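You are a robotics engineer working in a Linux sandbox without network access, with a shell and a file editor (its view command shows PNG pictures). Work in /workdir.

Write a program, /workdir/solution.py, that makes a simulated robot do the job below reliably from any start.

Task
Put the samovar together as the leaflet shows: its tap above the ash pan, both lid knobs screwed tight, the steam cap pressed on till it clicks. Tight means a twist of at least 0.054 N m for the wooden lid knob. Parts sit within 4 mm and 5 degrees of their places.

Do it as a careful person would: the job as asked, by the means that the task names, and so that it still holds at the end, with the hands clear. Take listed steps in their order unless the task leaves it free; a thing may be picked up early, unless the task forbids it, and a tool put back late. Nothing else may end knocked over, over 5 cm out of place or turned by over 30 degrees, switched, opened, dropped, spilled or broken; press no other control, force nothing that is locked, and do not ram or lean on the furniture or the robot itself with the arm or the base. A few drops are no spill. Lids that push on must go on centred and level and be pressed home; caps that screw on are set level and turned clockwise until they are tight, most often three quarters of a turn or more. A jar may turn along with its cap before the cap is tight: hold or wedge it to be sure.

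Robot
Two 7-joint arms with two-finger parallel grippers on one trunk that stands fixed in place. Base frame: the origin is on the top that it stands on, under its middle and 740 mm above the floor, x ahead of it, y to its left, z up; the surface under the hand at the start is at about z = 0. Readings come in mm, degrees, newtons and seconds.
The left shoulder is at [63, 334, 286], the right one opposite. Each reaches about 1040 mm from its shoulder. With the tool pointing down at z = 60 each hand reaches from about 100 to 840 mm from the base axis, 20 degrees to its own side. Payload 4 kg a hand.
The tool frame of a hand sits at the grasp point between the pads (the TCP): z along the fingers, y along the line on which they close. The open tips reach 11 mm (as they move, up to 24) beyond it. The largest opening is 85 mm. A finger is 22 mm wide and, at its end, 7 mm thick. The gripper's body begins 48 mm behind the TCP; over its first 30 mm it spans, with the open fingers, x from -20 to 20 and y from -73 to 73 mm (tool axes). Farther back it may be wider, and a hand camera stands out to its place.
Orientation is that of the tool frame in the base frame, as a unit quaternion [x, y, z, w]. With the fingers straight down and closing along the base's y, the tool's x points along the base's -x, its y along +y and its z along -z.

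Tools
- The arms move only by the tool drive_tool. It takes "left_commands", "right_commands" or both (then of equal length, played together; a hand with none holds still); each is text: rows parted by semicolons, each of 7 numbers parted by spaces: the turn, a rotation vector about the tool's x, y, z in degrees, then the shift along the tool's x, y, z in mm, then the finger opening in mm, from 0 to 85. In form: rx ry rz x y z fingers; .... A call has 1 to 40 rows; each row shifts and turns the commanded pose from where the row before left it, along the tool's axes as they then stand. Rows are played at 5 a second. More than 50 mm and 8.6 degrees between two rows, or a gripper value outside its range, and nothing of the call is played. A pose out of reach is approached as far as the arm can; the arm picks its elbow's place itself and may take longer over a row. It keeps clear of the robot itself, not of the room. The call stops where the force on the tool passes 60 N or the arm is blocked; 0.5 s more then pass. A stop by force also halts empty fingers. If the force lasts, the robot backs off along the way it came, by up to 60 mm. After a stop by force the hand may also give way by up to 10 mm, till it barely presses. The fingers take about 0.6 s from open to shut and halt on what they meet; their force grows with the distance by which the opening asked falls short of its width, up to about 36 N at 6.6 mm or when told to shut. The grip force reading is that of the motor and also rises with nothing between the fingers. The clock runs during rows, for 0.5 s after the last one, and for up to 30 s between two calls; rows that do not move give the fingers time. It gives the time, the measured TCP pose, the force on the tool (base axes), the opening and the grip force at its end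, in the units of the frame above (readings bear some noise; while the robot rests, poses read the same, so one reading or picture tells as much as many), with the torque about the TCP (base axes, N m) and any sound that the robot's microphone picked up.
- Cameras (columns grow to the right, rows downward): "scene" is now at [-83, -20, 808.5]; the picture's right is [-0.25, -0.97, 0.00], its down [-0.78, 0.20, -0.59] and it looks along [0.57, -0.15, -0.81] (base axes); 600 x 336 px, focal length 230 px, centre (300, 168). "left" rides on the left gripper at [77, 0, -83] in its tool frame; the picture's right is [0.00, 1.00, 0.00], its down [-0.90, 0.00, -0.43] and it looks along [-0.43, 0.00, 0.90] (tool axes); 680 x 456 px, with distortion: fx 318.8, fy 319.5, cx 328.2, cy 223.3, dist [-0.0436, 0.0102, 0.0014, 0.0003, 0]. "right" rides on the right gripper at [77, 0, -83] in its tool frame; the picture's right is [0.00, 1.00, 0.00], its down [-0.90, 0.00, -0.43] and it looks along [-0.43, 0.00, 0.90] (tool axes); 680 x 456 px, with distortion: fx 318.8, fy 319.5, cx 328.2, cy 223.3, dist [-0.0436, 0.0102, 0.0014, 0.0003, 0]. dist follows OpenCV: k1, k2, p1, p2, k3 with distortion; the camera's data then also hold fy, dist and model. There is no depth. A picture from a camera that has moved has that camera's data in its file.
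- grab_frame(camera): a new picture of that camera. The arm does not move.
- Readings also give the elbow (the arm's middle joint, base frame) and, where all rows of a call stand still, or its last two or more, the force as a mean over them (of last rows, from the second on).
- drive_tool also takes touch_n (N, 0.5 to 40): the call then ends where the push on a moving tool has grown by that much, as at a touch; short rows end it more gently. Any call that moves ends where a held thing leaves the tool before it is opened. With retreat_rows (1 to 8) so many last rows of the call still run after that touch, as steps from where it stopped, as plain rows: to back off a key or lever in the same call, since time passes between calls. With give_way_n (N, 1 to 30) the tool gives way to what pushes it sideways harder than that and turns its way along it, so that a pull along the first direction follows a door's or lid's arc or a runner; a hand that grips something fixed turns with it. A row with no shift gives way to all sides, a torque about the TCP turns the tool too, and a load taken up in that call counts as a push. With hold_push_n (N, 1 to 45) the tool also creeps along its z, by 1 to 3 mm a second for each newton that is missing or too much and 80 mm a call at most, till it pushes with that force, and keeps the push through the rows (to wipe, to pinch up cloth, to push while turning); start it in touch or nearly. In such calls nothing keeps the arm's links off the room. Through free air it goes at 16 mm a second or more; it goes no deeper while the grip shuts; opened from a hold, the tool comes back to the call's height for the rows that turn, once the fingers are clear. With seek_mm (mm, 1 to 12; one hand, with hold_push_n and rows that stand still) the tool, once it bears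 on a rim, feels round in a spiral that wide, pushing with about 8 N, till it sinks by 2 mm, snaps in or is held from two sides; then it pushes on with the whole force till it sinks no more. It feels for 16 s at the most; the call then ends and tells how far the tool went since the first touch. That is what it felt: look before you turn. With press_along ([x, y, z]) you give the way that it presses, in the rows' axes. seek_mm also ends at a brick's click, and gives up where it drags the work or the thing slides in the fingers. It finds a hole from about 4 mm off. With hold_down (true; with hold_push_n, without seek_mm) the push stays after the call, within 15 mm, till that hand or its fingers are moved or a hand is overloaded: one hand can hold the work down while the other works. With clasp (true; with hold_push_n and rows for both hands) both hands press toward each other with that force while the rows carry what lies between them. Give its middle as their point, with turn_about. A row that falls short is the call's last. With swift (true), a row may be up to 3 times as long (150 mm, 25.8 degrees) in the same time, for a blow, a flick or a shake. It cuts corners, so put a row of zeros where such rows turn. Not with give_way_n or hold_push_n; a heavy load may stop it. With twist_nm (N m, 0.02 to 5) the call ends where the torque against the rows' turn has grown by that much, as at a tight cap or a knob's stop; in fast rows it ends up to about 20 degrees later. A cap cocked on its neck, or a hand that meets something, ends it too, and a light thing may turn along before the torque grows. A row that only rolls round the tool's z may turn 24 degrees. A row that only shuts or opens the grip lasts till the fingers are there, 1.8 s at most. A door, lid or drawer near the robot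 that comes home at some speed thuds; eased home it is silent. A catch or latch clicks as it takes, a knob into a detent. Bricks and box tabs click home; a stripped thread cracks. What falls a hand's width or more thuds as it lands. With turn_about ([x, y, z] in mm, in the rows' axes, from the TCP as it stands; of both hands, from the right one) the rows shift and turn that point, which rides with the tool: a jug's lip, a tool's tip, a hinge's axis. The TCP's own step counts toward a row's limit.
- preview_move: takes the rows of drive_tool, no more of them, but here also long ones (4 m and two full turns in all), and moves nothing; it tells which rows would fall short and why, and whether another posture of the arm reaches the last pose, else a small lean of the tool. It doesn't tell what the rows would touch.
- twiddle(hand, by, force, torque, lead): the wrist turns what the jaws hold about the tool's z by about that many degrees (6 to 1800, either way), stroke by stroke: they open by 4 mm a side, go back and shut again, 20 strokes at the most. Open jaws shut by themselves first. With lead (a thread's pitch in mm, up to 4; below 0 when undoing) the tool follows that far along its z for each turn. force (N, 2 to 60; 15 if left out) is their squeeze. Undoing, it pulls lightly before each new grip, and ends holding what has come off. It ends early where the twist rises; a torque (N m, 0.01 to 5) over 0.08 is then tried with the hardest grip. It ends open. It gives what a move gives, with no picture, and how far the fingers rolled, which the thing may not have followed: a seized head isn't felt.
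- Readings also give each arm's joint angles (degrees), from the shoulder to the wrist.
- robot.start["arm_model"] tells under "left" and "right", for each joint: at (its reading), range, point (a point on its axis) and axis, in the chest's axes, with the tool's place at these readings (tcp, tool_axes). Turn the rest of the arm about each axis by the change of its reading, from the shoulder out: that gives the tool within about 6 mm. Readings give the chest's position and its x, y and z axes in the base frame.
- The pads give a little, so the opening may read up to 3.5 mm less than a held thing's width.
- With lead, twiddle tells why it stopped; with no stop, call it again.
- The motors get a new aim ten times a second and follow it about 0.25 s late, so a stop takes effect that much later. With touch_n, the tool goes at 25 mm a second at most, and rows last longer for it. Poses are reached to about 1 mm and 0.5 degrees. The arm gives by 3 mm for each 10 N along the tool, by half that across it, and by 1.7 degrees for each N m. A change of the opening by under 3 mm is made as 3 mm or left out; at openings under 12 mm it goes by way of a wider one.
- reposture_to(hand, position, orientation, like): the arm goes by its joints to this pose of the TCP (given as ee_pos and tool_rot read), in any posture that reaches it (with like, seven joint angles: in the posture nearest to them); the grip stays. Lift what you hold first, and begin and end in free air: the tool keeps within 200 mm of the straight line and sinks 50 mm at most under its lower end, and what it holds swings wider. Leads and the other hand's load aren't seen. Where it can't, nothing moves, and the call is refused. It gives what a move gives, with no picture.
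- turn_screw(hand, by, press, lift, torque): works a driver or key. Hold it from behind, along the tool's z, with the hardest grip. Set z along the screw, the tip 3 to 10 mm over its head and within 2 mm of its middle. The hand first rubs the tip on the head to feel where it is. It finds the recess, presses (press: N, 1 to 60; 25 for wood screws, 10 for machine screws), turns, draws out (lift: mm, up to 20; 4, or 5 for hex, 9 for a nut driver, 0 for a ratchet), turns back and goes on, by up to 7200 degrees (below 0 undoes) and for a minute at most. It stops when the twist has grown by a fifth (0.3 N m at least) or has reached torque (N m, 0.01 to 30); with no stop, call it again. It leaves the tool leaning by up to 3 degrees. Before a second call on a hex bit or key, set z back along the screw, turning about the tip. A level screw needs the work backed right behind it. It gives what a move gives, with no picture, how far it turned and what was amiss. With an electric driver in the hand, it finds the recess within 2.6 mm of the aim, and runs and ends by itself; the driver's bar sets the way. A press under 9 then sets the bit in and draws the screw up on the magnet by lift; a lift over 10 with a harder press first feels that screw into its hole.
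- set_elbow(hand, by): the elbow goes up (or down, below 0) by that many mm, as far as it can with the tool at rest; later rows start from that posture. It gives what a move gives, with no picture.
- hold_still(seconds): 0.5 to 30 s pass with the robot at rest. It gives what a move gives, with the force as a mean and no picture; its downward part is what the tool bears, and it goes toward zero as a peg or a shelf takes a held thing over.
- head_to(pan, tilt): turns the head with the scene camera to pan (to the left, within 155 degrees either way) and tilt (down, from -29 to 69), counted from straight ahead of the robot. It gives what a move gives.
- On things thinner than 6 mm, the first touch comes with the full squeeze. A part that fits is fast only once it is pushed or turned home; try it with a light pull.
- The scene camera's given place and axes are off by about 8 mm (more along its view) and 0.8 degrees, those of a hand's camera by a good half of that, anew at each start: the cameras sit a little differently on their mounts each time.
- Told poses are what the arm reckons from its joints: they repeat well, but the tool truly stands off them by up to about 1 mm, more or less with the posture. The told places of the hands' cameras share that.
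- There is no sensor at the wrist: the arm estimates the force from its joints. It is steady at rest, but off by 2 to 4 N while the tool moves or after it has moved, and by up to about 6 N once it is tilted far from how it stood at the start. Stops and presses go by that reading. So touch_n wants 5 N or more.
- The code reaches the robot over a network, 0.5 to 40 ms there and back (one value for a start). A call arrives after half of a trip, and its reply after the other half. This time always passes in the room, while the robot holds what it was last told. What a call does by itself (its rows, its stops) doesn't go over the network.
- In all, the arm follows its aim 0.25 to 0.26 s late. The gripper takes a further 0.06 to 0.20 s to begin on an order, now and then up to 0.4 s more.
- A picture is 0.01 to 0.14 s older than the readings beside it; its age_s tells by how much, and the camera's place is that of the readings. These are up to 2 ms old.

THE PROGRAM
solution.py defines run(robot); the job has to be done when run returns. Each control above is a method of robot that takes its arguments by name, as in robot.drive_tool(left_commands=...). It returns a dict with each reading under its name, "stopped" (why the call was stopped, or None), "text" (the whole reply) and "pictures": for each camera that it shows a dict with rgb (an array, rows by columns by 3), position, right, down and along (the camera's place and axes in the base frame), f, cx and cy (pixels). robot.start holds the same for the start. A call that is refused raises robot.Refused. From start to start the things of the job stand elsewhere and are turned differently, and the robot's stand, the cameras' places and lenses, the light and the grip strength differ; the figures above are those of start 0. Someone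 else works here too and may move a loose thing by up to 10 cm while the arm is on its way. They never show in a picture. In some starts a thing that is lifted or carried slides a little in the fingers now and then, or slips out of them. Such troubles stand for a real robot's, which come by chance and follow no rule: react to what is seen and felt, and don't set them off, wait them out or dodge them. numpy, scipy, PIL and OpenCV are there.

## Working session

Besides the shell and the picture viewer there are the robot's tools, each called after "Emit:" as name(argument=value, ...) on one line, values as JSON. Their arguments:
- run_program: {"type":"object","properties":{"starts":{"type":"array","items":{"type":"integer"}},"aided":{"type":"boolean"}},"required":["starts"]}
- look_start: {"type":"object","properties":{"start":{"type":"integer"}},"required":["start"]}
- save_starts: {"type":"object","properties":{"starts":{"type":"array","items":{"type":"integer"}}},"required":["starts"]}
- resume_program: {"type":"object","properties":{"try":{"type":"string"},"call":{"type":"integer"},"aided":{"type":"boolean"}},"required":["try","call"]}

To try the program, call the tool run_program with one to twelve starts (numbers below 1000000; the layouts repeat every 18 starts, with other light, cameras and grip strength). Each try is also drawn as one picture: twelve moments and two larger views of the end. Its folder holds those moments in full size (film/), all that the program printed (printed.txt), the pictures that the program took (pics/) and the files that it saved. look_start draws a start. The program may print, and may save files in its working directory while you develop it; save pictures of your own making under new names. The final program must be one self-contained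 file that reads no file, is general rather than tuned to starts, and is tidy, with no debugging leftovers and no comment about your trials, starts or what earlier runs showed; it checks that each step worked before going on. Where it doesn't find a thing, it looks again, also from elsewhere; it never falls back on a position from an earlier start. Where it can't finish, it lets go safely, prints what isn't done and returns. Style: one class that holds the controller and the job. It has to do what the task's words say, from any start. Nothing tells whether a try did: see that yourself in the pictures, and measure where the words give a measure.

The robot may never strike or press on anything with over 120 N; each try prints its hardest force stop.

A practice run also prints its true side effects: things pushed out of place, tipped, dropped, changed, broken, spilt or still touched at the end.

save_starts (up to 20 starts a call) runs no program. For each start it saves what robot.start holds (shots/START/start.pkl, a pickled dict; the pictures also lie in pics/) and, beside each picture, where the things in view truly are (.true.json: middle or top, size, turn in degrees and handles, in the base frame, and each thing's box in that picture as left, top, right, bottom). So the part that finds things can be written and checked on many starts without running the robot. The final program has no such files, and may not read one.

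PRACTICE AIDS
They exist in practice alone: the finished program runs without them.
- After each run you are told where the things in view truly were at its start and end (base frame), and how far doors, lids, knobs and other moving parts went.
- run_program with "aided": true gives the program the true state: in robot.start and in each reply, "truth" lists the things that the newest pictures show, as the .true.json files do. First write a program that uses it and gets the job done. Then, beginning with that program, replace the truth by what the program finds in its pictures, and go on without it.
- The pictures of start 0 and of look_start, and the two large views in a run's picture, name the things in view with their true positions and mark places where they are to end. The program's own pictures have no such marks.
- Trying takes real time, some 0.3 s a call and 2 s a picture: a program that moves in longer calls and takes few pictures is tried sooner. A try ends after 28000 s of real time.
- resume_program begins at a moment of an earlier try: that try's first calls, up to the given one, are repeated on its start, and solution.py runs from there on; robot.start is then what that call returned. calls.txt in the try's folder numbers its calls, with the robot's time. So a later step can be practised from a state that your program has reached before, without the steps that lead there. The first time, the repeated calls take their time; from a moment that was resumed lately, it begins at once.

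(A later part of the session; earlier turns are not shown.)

```bash
cd /workdir && sed -n 1,470p src/f_job.py
```

```text
# ---------------------------------------------------------------- the controller and the job

LARGEST_FIRST = ('boiler', 'lid', 'crown', 'foot', 'teapot', 'teapot lid', 'strainer', 'grate', 'flue pipe', 'ash pan',
                 'knob', 'steam cap', 'tap plug')
LANDMARKS = LARGEST_FIRST[:5]
CONVINCING = {**dict.fromkeys(LARGEST_FIRST, 0.44), 'lid': 0.5, 'ash pan': 0.52, 'teapot lid': 0.57, 'knob': 0.57,
              'steam cap': 0.56, 'tap plug': 0.38}
ANGULAR = {'foot': 3, 'tap plug': 6}
STATIONS = [('left', (500, 120)), ('right', (450, -450)), ('right', (540, -170)), ('right', (500, 80)),
            ('right', (220, -140)), ('left', (540, 330)), ('left', (280, 200)), ('right', (250, -560)),
            ('left', (350, 560))]
PECKS = [np.zeros(2)] + [radius * np.array([np.cos(angle), np.sin(angle)]) for radius, count in ((1.1, 5), (2.2, 7))
                         for angle in np.arange(count) * 4 * np.pi / count]
BERTH = np.array([0.15, 0.15, 1])
STROKE, KNOB_TORQUE = 90, 0.1
ALLOWED = 0.85
ATTEMPTS = 7


class Setback(Exception):
    """Something went wrong that another attempt may mend."""


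class DeadEnd(Exception):
    """The job cannot be finished."""


class SamovarAssembler:
    def __init__(self, robot):
        self.robot, self.state = robot, robot.start
        self.opening = dict.fromkeys(HANDS, 85.0)
        self.aim = {hand: self.tool(hand) for hand in HANDS}
        self.mounts = {hand: Record(change=np.zeros(6), known=False) for hand in HANDS}
        self.parts = {name: Record(name=name, kind=kind, body=body_of(kind), marks=marks_of(kind), pose=None, home=None,
                                   lost=True, seated=name == 'foot', joined=False, level=0.0, decoys=[], tried=[])
                      for name, kind in [('foot', 'foot')] + [(step.name, step.kind) for step in STEPS]}
        for step in STEPS:
            self.parts[step.name].level = self.parts[step.base].level + step.seat[2]
        self.foot = self.parts['foot']
        self.undone = [step.name for step in STEPS]
        self.leaflet = np.zeros((0, 3))
        self.overview = []
        self.held = None
        self.started = self.front_known = self.snapped = False

    # ------------------------------------------------------------ moving

    def tool(self, hand):
        pose = frame(self.state[hand + '_ee_pos'])
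        pose[:3, :3] = Rotation.from_quat(self.state[hand + '_tool_rot']).as_matrix()
        return pose

    def drive(self, hand, steps, **options):
        """Play steps, each a pose relative to the one before; tells whether the call was stopped."""
        rows = [' '.join('%.3f' % v for v in [*turn_of(s), *s[:3, 3], self.opening[hand]]) for s in steps]
        self.state = self.robot.drive_tool(**{hand + '_commands': ';'.join(rows)}, **options)
        aims = list(accumulate([self.aim[hand], *steps], np.matmul))
        tool, stopped = self.tool(hand), self.state['stopped']
        if stopped and "row's line" in stopped:
            line = unit((aims[-1] - aims[0])[:3, 3])
            nearest = min(aims, key=partial(distance, tool))
            self.aim[hand] = moved(nearest, line * ((tool - nearest)[:3, 3] @ line))
        else:
            self.aim[hand] = tool if stopped or distance(aims[-1], tool) > 3 else aims[-1]
        for sound in re.findall(r'\b(snap|click|pop)\b', ' '.join(re.findall(r'heard:(.*)', self.state['text']))):
            self.snapped = sound != 'pop'
        return stopped

    def glide(self, hand, goal, pace=25.0, **options):
        """Move straight to a pose nearby, by so many mm a row; tells whether the call was stopped."""
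        change = inverse(self.aim[hand]) @ goal
        shift, turn = change[:3, 3], turn_of(change)
        count = int(np.clip(np.ceil(max(np.linalg.norm(shift) / pace, np.linalg.norm(turn) / 8.4) - 0.01), 0, 39))
        poses = [frame(shift * share, turn * share) for share in np.linspace(0, 1, count + 1)]
        return self.drive(hand, [inverse(a) @ b for a, b in zip(poses, poses[1:])] + [np.eye(4)], **options)

    def jaws(self, hand, opening):
        self.opening[hand] = opening
        self.drive(hand, [np.eye(4)])
        return self.state[hand + '_width']

    def roll(self, hand, angle):
        """Turn the last joint by an angle."""
        count = min(int(abs(angle) // 8.4) + 1, 39)
        if self.drive(hand, [frame(turn=UP * angle * SENSE[hand][6] / count)] * count + [np.eye(4)]):
            raise Setback('the wrist was stopped')

    def known(self, *ignored):
        """The separate parts whose places are known, but for the one in hand."""
        return [part for part in self.parts.values() if not part.lost and not part.joined
                and not any(part is other for other in (*ignored, self.held and self.held.part))]

    def obstacles(self, *ignored):
        """A search tree of points on the things around, and on the robot's posts."""
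        posts = [lathe([(0, 0), (radius, 0), (radius, height), (0, height)], (x, y, 0)).rows[::12, :3] for
                 x, y, radius, height in ((0, 0, 45, 130), (-110, 0, 30, 800), (60, 330, 55, 220), (60, -330, 55, 220))]
        return cKDTree(np.vstack([self.leaflet, *posts, *[carry(p.pose, p.body.skin) for p in self.known(*ignored)]]))

    def hand_points(self, hand, pose):
        """Points on the hand and on its load."""
        points = hand_body(round(self.state[hand + '_width'])).rough
        if self.held and self.held.hand == hand:
            points = np.vstack([points, carry(self.held.pose, self.held.part.body.rough)])
        return carry(pose, points)

    def room_at(self, hand, angles, obstacles):
        """How much room the arm, its hand and their load have at these angles, up to 40 mm."""
        pose, links = arm_at(hand, angles)
        points = self.hand_points(hand, pose)
        return min(40, points[:, 2].min() - 8, obstacles.query(points, distance_upper_bound=40)[0].min(),
                   obstacles.query(links[4:], distance_upper_bound=105)[0].min() - 65)

    def first_free(self, hand, poses, room):
        """The first of the poses that is within reach and leaves that much room, or None."""
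        obstacles = self.obstacles()
        for pose in poses:
            angles, margin = joint_angles(hand, pose)
            if margin > 4 and self.room_at(hand, angles, obstacles) >= room:
                return pose
        return None

    def travel(self, hand, goal):
        """Go to a pose by the joints, by way of higher postures where things are in the way.

        A load is carried above all that stands within a hand's width of its way, since things may have been moved.
        """
        here, (there, margin) = np.array(self.state[hand + '_joint angles']), joint_angles(hand, goal)
        if margin < 1:
            raise Setback('a pose is out of reach')
        obstacles = self.obstacles()
        ample = min(28, 0.7 * self.room_at(hand, here, obstacles), 0.7 * self.room_at(hand, there, obstacles))
        ups, downs = higher_postures(hand, here), higher_postures(hand, there)
        heights = sorted(product(range(len(ups)), range(len(downs))), key=sum)

        @lru_cache(maxsize=None)
        def is_clear(a, b, needed):
            return all(self.room_at(hand, angles, obstacles) >= needed for angles in postures_between(a, b))

        if self.held and self.held.hand == hand:
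            widened = cKDTree(np.vstack([carry(p.pose, p.body.rough) for p in self.known()] + [9e3 * UP]) * BERTH)
            heights.sort(key=lambda pair: any(
                widened.query(self.hand_points(hand, arm_at(hand, angles)[0]) * BERTH, distance_upper_bound=15)[0].min()
                < 15 for angles in postures_between(ups[pair[0]], downs[pair[1]])[::4]))
        ways = [[*ups[:up + 1:max(up * direct, 1)], *between, *downs[down::-max(down * direct, 1)]]
                for up, down in heights for direct in (1, 0) for between in wrist_first_or_last(ups[up], downs[down])]
        way = next((way for needed in (ample, min(ample, 8)) for way in ways
                    if all(is_clear(a, b, needed) for a, b in zip(way, way[1:]))), None)
        if way is None:
            raise Setback('there is no clear way')
        for before, angles in zip(way, way[1:]):
            if before[:6] == angles[:6]:
                self.roll(hand, angles[6] - before[6])
            else:
                self.reposture(hand, goal if angles is way[-1] else arm_at(hand, angles)[0], angles)
            self.feel_load()
        self.glide(hand, goal)

    def reposture(self, hand, pose, angles):
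        self.state = self.robot.reposture_to(hand=hand, position=pose[:3, 3].tolist(), like=list(angles),
                                             orientation=Rotation.from_matrix(pose[:3, :3]).as_quat().tolist())
        self.aim[hand] = self.tool(hand) if self.state['stopped'] else pose
        if self.state['stopped']:
            self.feel_load()
            raise Setback('the arm was stopped')

    def park(self, hand):
        goal = pointing_down((300, 540 * np.sign(SHOULDER[hand][1]), 380), 180)
        if distance(self.tool(hand), goal) > 20:
            self.travel(hand, goal)

    def rise_to(self, height):
        for hand in HANDS:
            poses = [arm_at(hand, angles)[0] for angles in higher_postures(hand, self.state[hand + '_joint angles'])]
            if poses[0][2, 3] < height - 5:
                self.glide(hand, next((pose for pose in poses if pose[2, 3] > height - 5), poses[-1]))

    def make_way_for(self, hand):
        self.park(HANDS[hand == HANDS[0]])

    # ------------------------------------------------------------ seeing

    def look(self, hand):
        change, tool = self.mounts[hand].change, self.tool(hand)
        picture = {**self.robot.grab_frame(camera=hand)['pictures'][hand], 'position': carry(tool, CAMERA)}
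        view = make_view(picture, frame(change[:3], change[3:]))
        view.hand, view.tool = hand, tool
        view.screens = [(hand_body(round(self.state[hand + '_width'])), tool)]
        view.free = free_pixels(view)
        if self.held and self.held.hand == hand:
            self.see_load(view)
            view.screens.append((self.held.part.body, self.held.part.pose))
        return view

    def look_all_round(self, hand, spot):
        """Four views from high over a spot, with the wrist turned on between them."""
        self.make_way_for(hand)
        rolls = np.array([-135, -45, 45, 135]) * (1 if self.state[hand + '_joint angles'][6] < 0 else -1)
        inward = unit(SHOULDER[hand][:2] - spot)
        choices = (joint_angles(hand, pointing_down((*(spot + inward * nearer), height), 180))
                   for nearer in range(0, 600, 40) for height in (max(335, self.stack_top() + 65), 335))
        obstacles = self.obstacles()
        angles = next((angles for angles, margin in choices if margin > 8 and
                       all(self.room_at(hand, [*angles[:6], roll], obstacles) >= 35 for roll in rolls)), None)
        if angles is None:
            return []
        self.opening[hand] = 85
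        self.travel(hand, arm_at(hand, [*angles[:6], rolls[0]])[0])
        views = [self.look(hand)]
        for turn in np.diff(rolls):
            self.roll(hand, turn)
            views.append(self.look(hand))
        return views

    def look_at(self, hand, point, away, sides, lean):
        """Slanting views of a point, from at least so far away and from about these bearings."""
        views = []
        for side in sides:
            choices = product((0, 20, -20, 40, -40), (0, 40, 95), (lean, lean + 10, lean - 15))
            pose = self.first_free(hand, (looking_at(point, away + more, side + 180 + turn, slant)
                                          for turn, more, slant in choices), 30)
            if pose is not None:
                self.travel(hand, pose)
                views.append(self.look(hand))
        return views

    def look_from(self, hand, part, sides, lean):
        """Slanting views of a part from close by."""
        top = carry(part.pose, part.body.rough)[:, 2].max()
        point = np.r_[part.pose[:2, 3], max(top - 25, (top + part.pose[2, 3]) / 2)]
        return self.look_at(hand, point, 175 + 0.4 * np.ptp(part.body.rough[:, 0]), sides, lean)

    def scenery(self, *ignored):
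        return [(part.body, part.pose) for part in self.known(*ignored)]

    def measure(self, part, views, leeway, reach):
        """Fit a part's pose to the views, within a reach of where it is thought to be and however it may be turned."""
        others, spans = self.scenery(part), dict(x=(reach, 1.5), y=(reach, 1.5))
        pose = likeliest(views, part.body, part.pose, spans, others)
        if part.marks:
            pose = likeliest(views, part.marks, pose, dict(yaw=(40, 1)), [*others, (part.body, pose)])
        found = fit([track(part.body, pose, leeway)], views, others, FINE)
        if part.kind in ANGULAR:
            pose = likeliest(views, part.body, part.pose, dict(spans, yaw=(42, ANGULAR[part.kind])), others)
            spun = fit([track(part.body, pose, leeway)], views, others, FINE)
            found = spun if spun.score > found.score + 0.1 * part.seated else found
        found.sure = found.score > 0.8 * CONVINCING[part.kind]
        return found

    def place(self, part, pose):
        """Note a part's new pose, and move what sits on it along."""
        for step in STEPS:
            rider = self.parts[step.name]
            if step.base == part.name and rider.seated:
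                self.place(rider, pose @ inverse(part.pose) @ rider.pose)
        part.pose = pose

    def note_seated(self, part, pose):
        self.place(part, upright((*pose[:2, 3], part.level), yaw_of(pose)))

    def calibrate(self, hand, views):
        """Find how the camera sits on the hand, from views of the larger parts from several sides."""
        mount, views = self.mounts[hand], [view for view in views if view.hand == hand]
        parts = [part for part in self.known() if part.kind in LANDMARKS]
        if not views:
            return
        things = ([(part.body, part.pose) for part in parts]
                  or [(body_of(kind), rough_place(views, kind)) for kind in ('lid', 'crown')])
        tracks = [track(body, pose, STANDING * (0.4 if parts else 1.5)) for body, pose in things]
        fit(tracks, views, scales=(() if mount.known else (18, 8, 4)) + FINE, mount=mount)
        mount.known = max(thing.score for thing in tracks) > 0.5
        if not mount.known:
            mount.change = np.zeros(6)
            for view in views:
                view.pose = view.told

    def search(self, parts, views):
        """Look for these parts all over the table; once the work has begun, they may lie anywhere and anyhow."""
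        for part in parts:
            part.lost = True
        views = [view for view in views if self.mounts[view.hand].known]
        if not views:
            return
        area = area_under(views)
        level = lru_cache(maxsize=20)(partial(level_edges, views, area))
        for part in sorted(parts, key=lambda part: LARGEST_FIRST.index(part.kind)):
            others, fits = self.scenery(), []
            taken = cKDTree(np.vstack([carry(pose, body.skin)[:, :2] for body, pose in others] + [(9e3, 9e3)]))
            floors = [part.level] if part.seated else [BOARD, 0] if self.started else [BOARD]
            for rest, floor in product(rests_of(part.kind) if self.started else [STANDS], floors):
                points = carry(resting(part.kind, rest), part.body.rough)
                clear = (spot for spot, match in peaks(*outline_map(level, part.kind, floor, rest), area, floor, 25)
                         if match > 0.1 and np.mean(taken.query(carry(spot, points)[:, :2])[0] < 3) < 0.2
                         and misses_at(part, spot) < 2)
                for spot in islice(clear, 4):
                    near = [view for view in views if np.linalg.norm((view.pose - spot)[:2, 3]) < 330]
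                    fits.append(settle(near, part.kind, rest, spot, others))
            best = max(fits, key=lambda found: found.score * min(found.seen, 50), default=None)
            if best and best.score > CONVINCING[part.kind] and best.seen > 40:
                part.pose, part.lost = best.pose, False

    def examine(self, part):
        """Look at a part that was found again from close by, to tell just how it rests."""
        spot = middle_of(part)
        hand, others, fits = self.nearest_hand(spot), self.scenery(part), []
        side = bearing(spot, SHOULDER[hand])
        self.make_way_for(hand)
        views = self.look_from(hand, part, (side - 65, side + 65), -15)
        for rest, floor in product(rests_of(part.kind), (BOARD, 0)):
            lying = resting(part.kind, rest)
            for yaw in range(0, 360, 30) if part.kind in FALLEN and rest.tilt < 180 else [yaw_of(part.pose)]:
                base, spans = upright((*spot, floor), yaw), dict(x=(6, 2), y=(6, 2), yaw=(15, 7.5))
                base = likeliest(views, part.body, base @ lying, spans, others, base) @ inverse(lying)
                fits.append(settle(views, part.kind, rest, base, others))
        level = max(fits, key=lambda found: found.score)
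        askew = fit([track(part.body, level.pose, ASKEW, frame(carry(level.pose, part.body.rough.mean(0))))],
                    views, others, (3, 3, 2, 2, 1.5, 1.5, 1, 1, 0.8))
        best = askew if askew.score > 1.08 * level.score else level
        if best.score > 0.8 * CONVINCING[part.kind]:
            part.pose = best.pose
        elif views:
            part.decoys.append(spot)
            part.lost = True
        return best

    def tour(self, stations):
        """Look from one station after another, and tell after each what has been seen so far."""
        self.overview = []
        for hand, spot in stations:
            self.overview += self.look_all_round(hand, np.array(spot))
            yield self.overview

    def survey(self):
        """Find the parts, how the cameras sit on the hands, and where the leaflet stands."""
        self.rise_to(335)
        for views in islice(self.tour(STATIONS), 3, None):
            for kinds in (LANDMARKS, LARGEST_FIRST):
                for hand in HANDS:
                    self.calibrate(hand, views)
                self.search([part for part in self.parts.values() if part.kind in kinds], views)
            if not len(self.leaflet):
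                self.leaflet = leaflet_face([view for view in views if self.mounts[view.hand].known])
            if not any(part.lost for part in self.parts.values()):
                break
        if not any(mount.known for mount in self.mounts.values()):
            raise DeadEnd('the kit cannot be found')
        self.started = True

    def find_again(self, part):
        """Search for a part that is not where it was, from over that place first."""
        stations = [*STATIONS[1:], STATIONS[0]]
        if part.pose is not None:
            spot = part.pose[:2, 3]
            hand = self.nearest_hand(spot)
            stations[:0] = [(hand, spot + nearer * unit(SHOULDER[hand][:2] - spot)) for nearer in (0, 130)]
        for views in self.tour(stations):
            for _ in range(3):
                self.search([part], views[-16:])
                if part.lost:
                    break
                if not part.seated:
                    self.examine(part)
                if not part.lost:
                    return
        raise DeadEnd('the %s cannot be found' % part.name)

    def find_samovar_again(self):
        """Find the samovar after it was moved, by the topmost of its larger parts."""
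        stack = [part for part in self.parts.values() if part.seated]
        anchor = [part for part in stack if part.kind in LANDMARKS][-1]
        before = anchor.pose
        self.rise_to(self.stack_top() + 65)
        for part in stack:
            part.lost = True
        self.find_again(anchor)
        for part in stack:
            part.lost = False
        self.front_known = len(stack) > 1
        if self.front_known:
            shift, anchor.pose = (anchor.pose - before)[:3, 3], before
            self.place(self.foot, moved(self.foot.pose, shift))
            self.review()

    def review(self):
        """Measure anew, from two sides, where the samovar stands and how its parts face."""
        boiler, spot = self.parts['boiler'], self.foot.pose[:2, 3]
        hand, front = self.nearest_hand(spot), yaw_of(self.foot.pose) - 90
        self.make_way_for(hand)
        views = self.look_at(hand, np.r_[spot, 120 if boiler.seated else 50], 280, (front - 55, front + 55), -18)
        if boiler.seated:
            found = self.measure(boiler, views, LOOSELY_SEATED, 30)
            self.place(self.foot, moved(self.foot.pose, (found.pose - boiler.pose)[:3, 3] * [1, 1, 0] * found.sure))
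        for part in self.stack():
            if part.kind in ('foot', 'boiler', 'tap plug', 'lid'):
                found = self.measure(part, views, ON_ITS_LEVEL, 6 if part is self.foot else 3)
                if found.sure:
                    self.note_seated(part, found.pose)
                elif part is self.foot:
                    self.lose(part, 'the samovar has been moved')

    def lose(self, part, reason):
        """Give up a part's place; if it is built in, that goes for the whole samovar."""
        (self.foot if part.seated else part).lost = True
        raise Setback(reason)

    def miss(self, part):
        """Lose a part that is not at its place, and distrust what looks like it there."""
        if not part.seated:
            part.decoys.append(middle_of(part))
        self.lose(part, 'it is not where it was')

    def nearest_hand(self, spot):
        hands = [hand for hand in HANDS if self.mounts[hand].known]
        return min(hands, key=lambda hand: np.linalg.norm(SHOULDER[hand][:2] - spot))

    def sides_of_foot(self):
        return [turned_by(self.foot.pose, turn) for turn in range(0, 360, 90)]

    def find_front(self):
        """Turn the foot's frame so that its front is the wall with the recess for the ash pan."""
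        hand = self.nearest_hand(self.foot.pose[:2, 3])
        self.make_way_for(hand)

        def contrast(side, views):
            values = [value for view in views if (value := recess_contrast(view, side)) is not None]
            return np.median(values) if values else 0.1 - 0.02 * side[0, 1]

        seen = []
        for side in sorted(self.sides_of_foot(), key=lambda side: -contrast(side, self.overview)):
            self.foot.pose = side
            views = self.look_from(hand, self.foot, [yaw_of(side) - 90], -28)
            found = self.measure(self.foot, views, ON_ITS_LEVEL, 4.5)
            if views and not found.sure:
                self.lose(self.foot, 'the foot has been moved')
            seen.append((contrast(found.pose, views), found.pose))
            if seen[-1][0] > 0.22:
                break
        self.foot.pose, self.front_known = max(seen, key=lambda pair: pair[0])[1], True

    # ------------------------------------------------------------ choosing grips

    def stack(self):
        return [part for part in self.known() if part.seated]

    def stack_top(self):
        return max(part.level + part.body.rows[:, 2].max() for part in self.parts.values() if part.seated)

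    def goal_of(self, step):
        base = self.parts[step.base].pose
        return upright(carry(upright(base[:3, 3], yaw_of(base)), step.seat), yaw_of(self.foot.pose))

    def option(self, hand, pose, opening, obstacles, lead, floor):
        """How awkward it is to reach the pose from a lead away (infinite if it can't be), and the wrist's angle."""
        if carry(pose, finger_tips(opening))[:, 2].min() < floor + 0.5:
            return np.inf, 0
        (angles, margin), (higher, higher_margin) = joint_angles(hand, pose), joint_angles(hand, moved(pose, lead))
        margin = min(margin, higher_margin)
        if margin < 4 or np.abs(angles - higher).max() > 60:
            return np.inf, 0
        skin = hand_body(round(opening)).skin[::3]
        points = carry(pose, skin)
        room = min(15, points[skin[:, 2] < -40, 2].min() - floor - 4,
                   obstacles.query(arm_at(hand, angles)[1][4:])[0].min() - 75,
                   *[obstacles.query(points + shift, distance_upper_bound=15)[0].min()
                     for shift in (0, 20 * UP, 40 * UP, lead)])
        return (np.inf if room < 2.5 else 40 / room + 40 / min(margin, 25)), angles[6]

    def plan(self, step, start, goal, lead):
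        """The hand, the grip and the turns of start and goal with which a part is best moved; None if there is none."""
```

```bash
cd /workdir && sed -n 471,930p src/f_job.py
```

```text
        part, best = self.parts[step.name], Record(cost=np.inf)
        obstacles, floors = self.obstacles(part), [floor_under(step.kind, pose) for pose in (start, goal)]
        wrist_range = 120 if step.kind == 'knob' and goal[2, 3] > 100 else 180
        for grip, hand in product(sorted(step.grips, key=lambda grip: grip.cost), HANDS):
            basic = grip.cost + 4 * (self.tool(hand)[1, 3] * np.sign(SHOULDER[hand][1]) > 500)
            if basic + 8.5 >= best.cost or not self.mounts[hand].known:
                continue
            picks = []
            for turn in step.alike:
                pose = turned_by(start, turn) @ grip.pose
                cost, wrist = self.option(hand, pose, grip.opening, obstacles, UP * hover_height(step, grip), floors[0])
                repeats = sum(np.abs((pose - tried) / [0.1, 0.1, 0.1, 8]).max() < 1 for tried in part.tried)
                picks.append((turn, cost + 3 * repeats, wrist))
            drops = [(spin, *self.option(hand, turned_by(goal, spin) @ grip.pose, grip.release, obstacles, lead,
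                                         floors[1]))
                     for spin in step.spins if min(pick[1] for pick in picks) < np.inf]
            for (turn, taking, first), (spin, placing, second) in product(picks, drops):
                rolling = abs(first - self.state[hand + '_joint angles'][6]) + abs(second - first) + abs(second) / 2
                cost = basic + taking + placing + rolling / 150
                if cost < best.cost and abs(second) < wrist_range:
                    best = Record(cost=cost, step=step, hand=hand, grip=grip, turn=turn, spin=spin)
        return best if best.cost < np.inf else None

    def way_of(self, step):
        return self.goal_of(step)[:3, :3] @ step.way

    def lead_of(self, step):
        """From a part's seat to where it hovers clear of the samovar."""
        back = self.way_of(step) * (step.depth + 5) * (step.way[2] == 0)
        return UP * (self.stack_top() + 22 - self.parts[step.name].level) - back

    # ------------------------------------------------------------ taking

    def take(self, plan):
        """Go over the part, make sure of its place, and grip it."""
        part, step, hand, grip = self.parts[plan.step.name], plan.step, plan.hand, plan.grip
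        part.pose, above = turned_by(part.pose, plan.turn), hover_height(step, grip)
        self.make_way_for(hand)
        self.opening[hand] = grip.opening
        part.tried.append(part.pose @ grip.pose)
        self.travel(hand, raised(part.pose @ grip.pose, above))
        found = self.measure(part, [self.look(hand)], ON_ITS_LEVEL, 12)
        if not found.sure:
            self.miss(part)
        change = inverse(part.pose) @ found.pose
        self.place(part, found.pose)
        if np.linalg.norm(change[:3, 3]) > 6 or abs(yaw_of(change)) > 15:
            raise Setback('it stands a little differently than was thought')
        self.glide(hand, raised(part.pose @ grip.pose, above - 15), 6)
        if self.glide(hand, part.pose @ grip.pose, 5, touch_n=8):
            raise Setback('the fingers met something')
        width = self.jaws(hand, 0)
        view = self.look(hand)
        found = fit([track(part.body, part.pose, [1, 2, 0.2, 1, 0.3, 3], view.tool)], [view], self.scenery(part), FINE)
        if abs(width - grip.width) > 2.5 or found.score < 0.2:
            self.jaws(hand, grip.opening)
            if width < grip.width - 5:
                self.miss(part)
            raise Setback('the grip is not as it should be')
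        in_hand = inverse(view.tool) @ found.pose
        self.held = Record(part=part, step=step, hand=hand, grip=grip, width=width, seen=True,
                           pose=grip.bias @ in_hand, shown=in_hand)
        shown = self.follow_load(view, (-3, 3), 0)
        self.held.shown, self.held.score = inverse(view.tool) @ shown.pose, shown.score
        if carry(found.pose, part.body.rough)[:, 2].min() < BOARD + 6:
            part.home = found.pose

    def feel_load(self):
        held = self.held
        if held and self.state[held.hand + '_width'] < min(held.width - 2, held.width / 2):
            self.let_go()
            self.lose(held.part, 'it slipped out of the fingers')

    def follow_load(self, view, slides, swing):
        """Fit the load to a view where it was and where it may have slid or swung to, and keep the likelier fit."""
        held, others = self.held, self.scenery()
        body, before, pinch = held.part.body, view.tool @ held.shown, view.tool @ held.grip.pinch
        spans = dict(z=(np.ptp(slides) / 2, 1), pitch=(swing, 1.5))
        start = likeliest([view], body, moved(before, pinch[:3, 2] * np.mean(slides)), spans, others, pinch)
        stayed, slid = (fit([track(body, pose, SLIDING, pinch)], [view], others, FINE) for pose in (before, start))
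        return slid if (slid.score - stayed.score - 0.03) * min(slid.seen, stayed.seen) > 2 else stayed

    def see_load(self, view):
        """Keep up with a part that has slid or swung in the fingers."""
        self.feel_load()
        held = self.held
        found = self.follow_load(view, (-8, held.step.slack), 27)
        shown = inverse(view.tool) @ found.pose
        change = shown @ inverse(held.shown)
        at_pinch = inverse(held.grip.pinch) @ change @ held.grip.pinch
        if found.score > 0.72 * held.score and (np.linalg.norm(at_pinch[:3, 3]) > 1.5 or tilt_of(at_pinch) > 2.2):
            held.pose, held.shown = change @ held.pose, shown
        held.part.pose, held.seen = view.tool @ held.pose, found.score > 0.5 * held.score
        return found

    def lift(self):
        """Raise the load, drawing it out of its recess first if it is in one."""
        hand, step = self.held.hand, self.held.step
        way, left = self.way_of(step), distance(self.tool(hand) @ self.held.pose, self.goal_of(step))
        if way[2] == 0 and left < step.depth:
            self.glide(hand, moved(self.aim[hand], -way * (step.depth + 5 - left)), 4)
        self.glide(hand, raised(self.aim[hand], hover_height(step, self.held.grip)), 8)
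        self.feel_load()

    # ------------------------------------------------------------ placing

    def seat_of(self, step, spin):
        """The part's pose when it has been set on its base."""
        return raised(turned_by(self.goal_of(step), spin), step.proud)

    def bring(self, step, spin):
        """Carry the load to just before its seat, making sure of its base from two sides on the way."""
        held, hand, base = self.held, self.held.hand, self.parts[step.base]
        over_seat = moved(turned_by(self.goal_of(step), spin), self.lead_of(step))
        hover = over_seat @ inverse(held.pose)
        across = unit(hover[:3, 1] * [1, 1, 0])
        off_centre = held.pose[1, 3] if abs(held.pose[1, 3]) > 30 else (self.tool(hand) - hover)[:3, 3] @ across
        across *= np.copysign(55 + 0.55 * np.ptp(held.part.body.rough[:, 0]), off_centre)
        aside = self.first_free(hand, (moved(hover, across * share + UP * more)
                                       for share in (1, 0.7, -1, -0.7) for more in (0, 40, 80)), 15)
        self.travel(hand, hover if aside is None else aside)
        views = [self.look(hand)]
        if self.glide(hand, over_seat @ inverse(held.pose), 20):
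            raise Setback('the load met something')
        views.append(self.look(hand))
        found = self.measure(base, views, ON_ITS_LEVEL, 6)
        if not found.sure:
            self.lose(base, 'the samovar has been moved')
        self.note_seated(base, found.pose)
        if tilt_of(held.part.pose) > 15 or not held.seen:
            raise Setback('it has turned in the fingers')
        back = UP * (step.way[2] == 0) - self.way_of(step) * (step.depth + 5 - step.proud)
        front = moved(self.seat_of(step, spin), back) @ inverse(held.pose)
        if self.aim[hand][2, 3] > front[2, 3] + 30:
            self.glide(hand, raised(front, 20), 10)
        if self.glide(hand, front, 5, touch_n=8):
            raise Setback('the load met something')

    def insert(self, step, spin):
        """Feel the load into its place and tell how much way is left; on a rim, try again where the rim pushed it."""
        held, hand, level = self.held, self.held.hand, step.way[2] == 0
        seat, way, depth, push = self.seat_of(step, spin), self.way_of(step), step.depth - step.proud, step.push
        sides = np.array([np.cross(way, UP), UP / 2] if level else np.eye(3)[:2])
        lag = ((self.aim[hand] - self.tool(hand)) @ held.pose)[:3, 3]
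        lag -= way * (lag @ way)
        pecks, pushed = list(PECKS), np.zeros(2)
        while pecks:
            self.look(hand)
            end = moved(seat, pecks.pop(0) @ sides + lag + 0.9 * UP * level) @ inverse(held.pose)
            self.glide(hand, moved(end, -way * (depth + 2.5)), 4)
            self.glide(hand, moved(end, way * (2 if level else 3 + 0.3 * push)), 2 if level else 1.5, touch_n=push)
            pushed += sides @ (((self.tool(hand) - self.aim[hand]) @ held.pose)[:3, 3] + lag)
            self.look(hand)
            short = (seat - held.part.pose)[:3, 3] @ way
            if short < -3.5:
                raise Setback('nothing bears it')
            if short < step.short and tilt_of(inverse(seat) @ held.part.pose) < 6:
                return short
            self.glide(hand, moved(self.aim[hand], -way * (depth + 5 - short)), 4)
            pecks.sort(key=lambda offset: round(np.linalg.norm(offset - 1.5 * pushed), 1))
        raise Setback('it does not go in')

    def let_go(self):
        held, self.held = self.held, None
        self.place(held.part, self.tool(held.hand) @ held.pose)
        self.jaws(held.hand, held.grip.release)

    def withdraw(self, hand):
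        """Draw the open fingers off along their length, then rise clear of the things around."""
        self.glide(hand, self.aim[hand] @ frame(-30 * UP), 8)
        near = [carry(part.pose, part.body.rough)[:, 2].max() for part in self.known()
                if np.linalg.norm((part.pose - self.aim[hand])[:2, 3]) < 110]
        self.glide(hand, raised(self.aim[hand], max(max(near, default=0) + 55 - self.aim[hand][2, 3], 15)), 15)

    def set_down(self, spot):
        """Put the load on a free spot; just so, unless it has swung too far in the fingers for that."""
        held, hand, pose = self.held, self.held.hand, spot
        height = hover_height(held.step, held.grip)
        if self.first_free(hand, [raised(pose, height) @ inverse(held.pose)], 5) is None:
            pose = spot @ held.grip.pose @ held.pose
            pose = raised(pose, floor_under(held.part.kind, spot) - carry(pose, held.part.body.rough)[:, 2].min())
        self.travel(hand, raised(pose, height) @ inverse(held.pose))
        self.look(hand)
        if not self.glide(hand, raised(pose, 9) @ inverse(held.pose), 4, touch_n=8):
            self.glide(hand, raised(pose, -5) @ inverse(held.pose), 1.5, touch_n=5)
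        self.feel_load()
        self.let_go()
        held.part.pose = spot
        self.withdraw(hand)

    # ------------------------------------------------------------ fastening

    def screw_tight(self, hand):
        """Turn the knob between the fingers clockwise, a stroke at a time, until it resists twice running."""
        middle, stops = self.aim[hand], 0
        for count in range(32):
            if self.glide(hand, turned_by(raised(middle, -0.2 * min(count, 16)), -STROKE / 2)):
                raise Setback('the fingers met something')
            self.state = self.robot.twiddle(hand=hand, by=STROKE, force=15, torque=KNOB_TORQUE, lead=1.0)
            self.aim[hand] = self.tool(hand)
            stops = stops + 1 if self.state['stopped'] else 0
            if stops == 2:
                self.glide(hand, raised(middle, -3))
                return
        raise Setback('it does not get tight')

    def press_home(self, hand, part):
        """Press the cap with the shut finger tips, ever harder, until it snaps on."""
        tips = part.pose[:3, 3] + UP * (np.ptp(part.body.rows[:, 2]) + finger_reach(0))
        pose = pointing_down(tips, heading_of(self.aim[hand]))
        self.glide(hand, self.aim[hand] @ frame(-25 * UP), 8)
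        self.jaws(hand, 0)
        self.glide(hand, raised(pose, 9), 4)
        for force in (16, 28, 40, 40):
            self.glide(hand, raised(pose, 2), 4)
            self.glide(hand, raised(pose, -19), 1, touch_n=force)
            if self.snapped:
                return
        raise Setback('it does not click')

    # ------------------------------------------------------------ the job

    def twist(self, step, pose):
        """How far a part is turned against the foot, as far as it can be turned and that shows."""
        if step.alike is ALL_ROUND or step.way[2] == 0:
            return 0
        return wrap(yaw_of(pose) - yaw_of(self.foot.pose), 360 / len(step.alike))

    def misfit(self, step, pose):
        """How far a part stands off its seat, as a share of what is allowed; a twist is mended on the spot."""
        off = inverse(self.goal_of(step)) @ pose
        return max(np.linalg.norm(off[:3, 3] / ((7, 7, 2.5) if step.proud else 4)), tilt_of(off) / 5)

    def inspect(self, step, views):
        """Find a part on or about its seat, from two more sides."""
        part = self.parts[step.name]
        hand = self.nearest_hand(part.pose[:2, 3])
        side = yaw_of(self.foot.pose) - 90
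        self.make_way_for(hand)
        self.note_seated(part, part.pose)
        views = views + self.look_from(hand, part, (side - 70, side + 70), -15)
        spans = dict(x=(12, 1.5), y=(12, 1.5), z=(9, 1.5))
        part.pose = likeliest(views, part.body, part.pose, spans, self.scenery(part))
        return self.measure(part, views, LOOSELY_SEATED, 1.5)

    def confirm(self, step, views):
        """Check that the part sits as it should; where that is in doubt, look at the whole samovar and then at it."""
        part = self.parts[step.name]
        part.pose = upright(self.goal_of(step)[:3, 3], yaw_of(part.pose))
        found = self.measure(part, views, SEATED, 1.5 + step.proud)
        if not found.sure or self.misfit(step, found.pose) > 0.6 or abs(self.twist(step, found.pose)) > 5:
            self.review()
            found = self.inspect(step, views)
        part.pose, part.seated = found.pose, found.sure and self.misfit(step, found.pose) < ALLOWED
        if not found.sure:
            self.lose(part, 'it is not on its seat')
        if not part.seated:
            raise Setback('it does not sit right')
        self.note_seated(part, found.pose)

    def join(self, step):
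        """Count what is fastened to a part as pieces of it from now on."""
        base, self.parts[step.name].joined = self.parts[step.base], True
        shapes = SHAPES[base.kind]() + [placed(shape.rows, shape.inside, frame(other.seat)) for other in STEPS
                                        if self.parts[other.name].joined for shape in SHAPES[other.kind]()]
        base.body, base.marks = solid(shapes), solid(shapes[1:])

    def free_spots(self, part):
        """Places on the boards that larger parts have left."""
        spots = [upright(other.home[:3, 3], yaw_of(part.pose) * (tilt_of(part.pose) < 45)) for other in self.stack()
                 if other.home is not None and np.ptp(other.body.rough[:, 0]) > 60]
        obstacles = self.obstacles(part)
        return [spot for spot in spots if obstacles.query(carry(spot, part.body.rough))[0].min() > 20]

    def move_to(self, spot, plan):
        self.take(plan)
        self.lift()
        self.set_down(turned_by(spot, plan.spin))

    def pass_on(self, step):
        """Move a part to a free spot from which one hand can bring it to its seat."""
        part, goal = self.parts[step.name], self.goal_of(step)
        for spot in self.free_spots(part):
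            plan = self.plan(step, spot, goal, self.lead_of(step)) and self.plan(step, part.pose, spot, 55 * UP)
            if plan:
                self.move_to(spot, plan)
                return self.plan(step, part.pose, goal, self.lead_of(step))
        return None

    def stand_up(self, step):
        """Stand a fallen part on a free spot; if no grip allows that, first lay it there so that one does."""
        part = self.parts[step.name]
        rest, spots, lead = rest_at(part.kind, part.pose), self.free_spots(part), 55 * UP
        for spot in spots:
            plan = self.plan(salvage(step, rest, ALL_ROUND), part.pose, raised(spot, 4), lead)
            if plan:
                return self.move_to(spot, plan)
        for then, spot in product([rest] if rest.tilt <= 100 else [FALLEN[part.kind][0], rest], spots):
            inward = bearing(spot[:2, 3], SHOULDER[self.nearest_hand(spot[:2, 3])])
            for turn in (0, 60, -60, 120, -120):
                lying = upright(spot[:3, 3], inward + turn) @ resting(part.kind, then)
                plan = self.plan(salvage(step, rest, (0,)), part.pose, raised(lying, 2), lead)
                onward = salvage(step, then, ALL_ROUND)
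                if plan and (then.tilt > 100 or self.plan(onward, lying, raised(spot, 4), lead)):
                    self.move_to(lying, plan)
                    self.examine(part)
                    return self.locate(step)
        raise DeadEnd('the %s has fallen where no hand can take it' % step.name)

    def assemble(self, step):
        """Bring a part to its seat, or go on from there if it is on it already, and fasten it.

        Gives a view of it afterwards, unless it had to drop the last of its way.
        """
        part, goal = self.parts[step.name], self.goal_of(step)
        plan = self.plan(step, part.pose, goal, self.lead_of(step)) or self.pass_on(step)
        if plan is None:
            raise DeadEnd('no hand can bring the %s to its place' % step.name)
        hand, short = plan.hand, 0
        if step.proud and np.linalg.norm((part.pose - goal)[:3, 3] / (11, 11, step.proud + 2.5)) < 1:
            grip = turned_by(upright(part.pose[:3, 3], yaw_of(goal)), plan.spin) @ plan.grip.pose
            self.make_way_for(hand)
            self.opening[hand] = plan.grip.release
            self.travel(hand, raised(grip, 60))
            self.glide(hand, grip, 5, touch_n=8)
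        else:
            self.take(plan)
            self.lift()
            self.bring(step, plan.spin)
            self.snapped = False
            short = self.insert(step, plan.spin)
            self.let_go()
        if step.kind == 'knob':
            self.screw_tight(hand)
        elif step.kind == 'steam cap':
            self.press_home(hand, part)
        self.withdraw(hand)
        return [self.look(hand)] if short < 3.3 else []

    def put_on(self, step):
        """Do a step of the leaflet, from wherever its part is, and check it; one that fell into place is only felt."""
        part, views = self.parts[step.name], []
        if not part.seated:
            self.locate(step)
            for _ in range(3):
                if rest_at(part.kind, part.pose) != STANDS:
                    self.stand_up(step)
            if step.proud or self.misfit(step, part.pose) > ALLOWED:
                views = self.assemble(step)
            else:
                self.turn_back(step)
            part.seated = True
        self.confirm(step, views)
        if step.proud:
            self.join(step)

    def is_crooked(self, step, limit=None):
        """Whether a seated part is turned by more than a limit, or else by more than can be told for its size."""
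        part = self.parts[step.name]
        limit = limit or (2 if np.ptp(part.body.rough[:, 0]) > 100 else 3.5)
        return part.seated and abs(self.twist(step, part.pose)) > limit

    def turn_back(self, step):
        """Turn a seated part on the spot until it faces as it should; tells whether a hand could get at it."""
        part = self.parts[step.name]
        goal = turned_by(part.pose, -self.twist(step, part.pose))
        plan = self.plan(varied(step, grips=step.turning, alike=(0,), spins=(0,)), part.pose, goal, 40 * UP)
        if plan is None:
            return False
        self.take(plan)
        axis, twist = inverse(self.aim[plan.hand]) @ part.pose, self.twist(step, part.pose)
        count = int(np.clip(abs(twist), 2, 39))
        try:
            self.drive(plan.hand, [turned_by(axis, -twist / count) @ inverse(axis)] * count + [np.eye(4)])
        finally:
            self.let_go()
        self.withdraw(plan.hand)
        return True

    def square_up(self):
        """Turn back whatever has been dragged round, from the bottom up, until a new look finds nothing more."""
        for _ in range(4):
            self.review()
            if not sum(self.turn_back(step) for step in STEPS if self.is_crooked(step)):
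                return

    def recover(self):
        """After a setback: put a load back and get clear."""
        self.feel_load()
        if self.held:
            self.lift()
            self.set_down(self.held.part.home)
        for hand in HANDS:
            if self.room_at(hand, self.state[hand + '_joint angles'], self.obstacles()) < 35:
                self.withdraw(hand)

    def locate(self, step):
        """Find the step's part if it is lost: on its seat if it was last near that, else anywhere."""
        part, goal = self.parts[step.name], self.goal_of(step)
        near = part.pose is not None and np.linalg.norm((part.pose - goal)[:2, 3]) < 30 + step.depth
        if part.lost and near and not misses_at(part, goal):
            part.pose = upright(goal[:3, 3], yaw_of(part.pose))
            found = self.inspect(step, [])
            part.pose, part.lost = found.pose, not found.sure
        if part.lost:
            self.find_again(part)

    def persist(self, name, action):
        """Try an action until it is done, each time knowing where the samovar stands."""
        for attempt in range(ATTEMPTS):
            try:
                if attempt:
                    self.recover()
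                if self.foot.lost:
                    self.find_samovar_again()
                if not self.front_known:
                    self.find_front()
                return action()
            except (Setback, self.robot.Refused) as setback:
                print('Setback with the %s: %s.' % (name, setback))
        self.recover()
        raise DeadEnd('too many setbacks with the %s' % name)

    def build(self):
        self.survey()
        for step in STEPS:
            self.persist(step.name, partial(self.put_on, step))
            self.undone.remove(step.name)
            if step.name in ('right knob', STEPS[-1].name) or self.is_crooked(step):
                with suppress(DeadEnd):
                    self.persist('alignment', self.square_up)

    def finish(self):
        """Leave nothing in the hands and take them out of the way."""
        if self.held:
            hand = self.held.hand
            self.glide(hand, raised(self.aim[hand], -(self.tool(hand) @ self.held.pose)[2, 3] - 5), 5, touch_n=6)
            self.let_go()
            self.withdraw(hand)
        for hand in HANDS:
            self.park(hand)

    def run(self):
        for stage in (self.build, self.finish):
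            try:
                stage()
            except (DeadEnd, Setback, self.robot.Refused) as reason:
                print('Stopped: %s.' % reason)
        faults = ['the %s is not on' % name for name in self.undone]
        faults += ['the %s is turned' % step.name for step in STEPS if self.is_crooked(step, 5)]
        print('Not done: %s.' % ', '.join(faults) if faults else 'The samovar is assembled.')


def run(robot):
    SamovarAssembler(robot).run()
```

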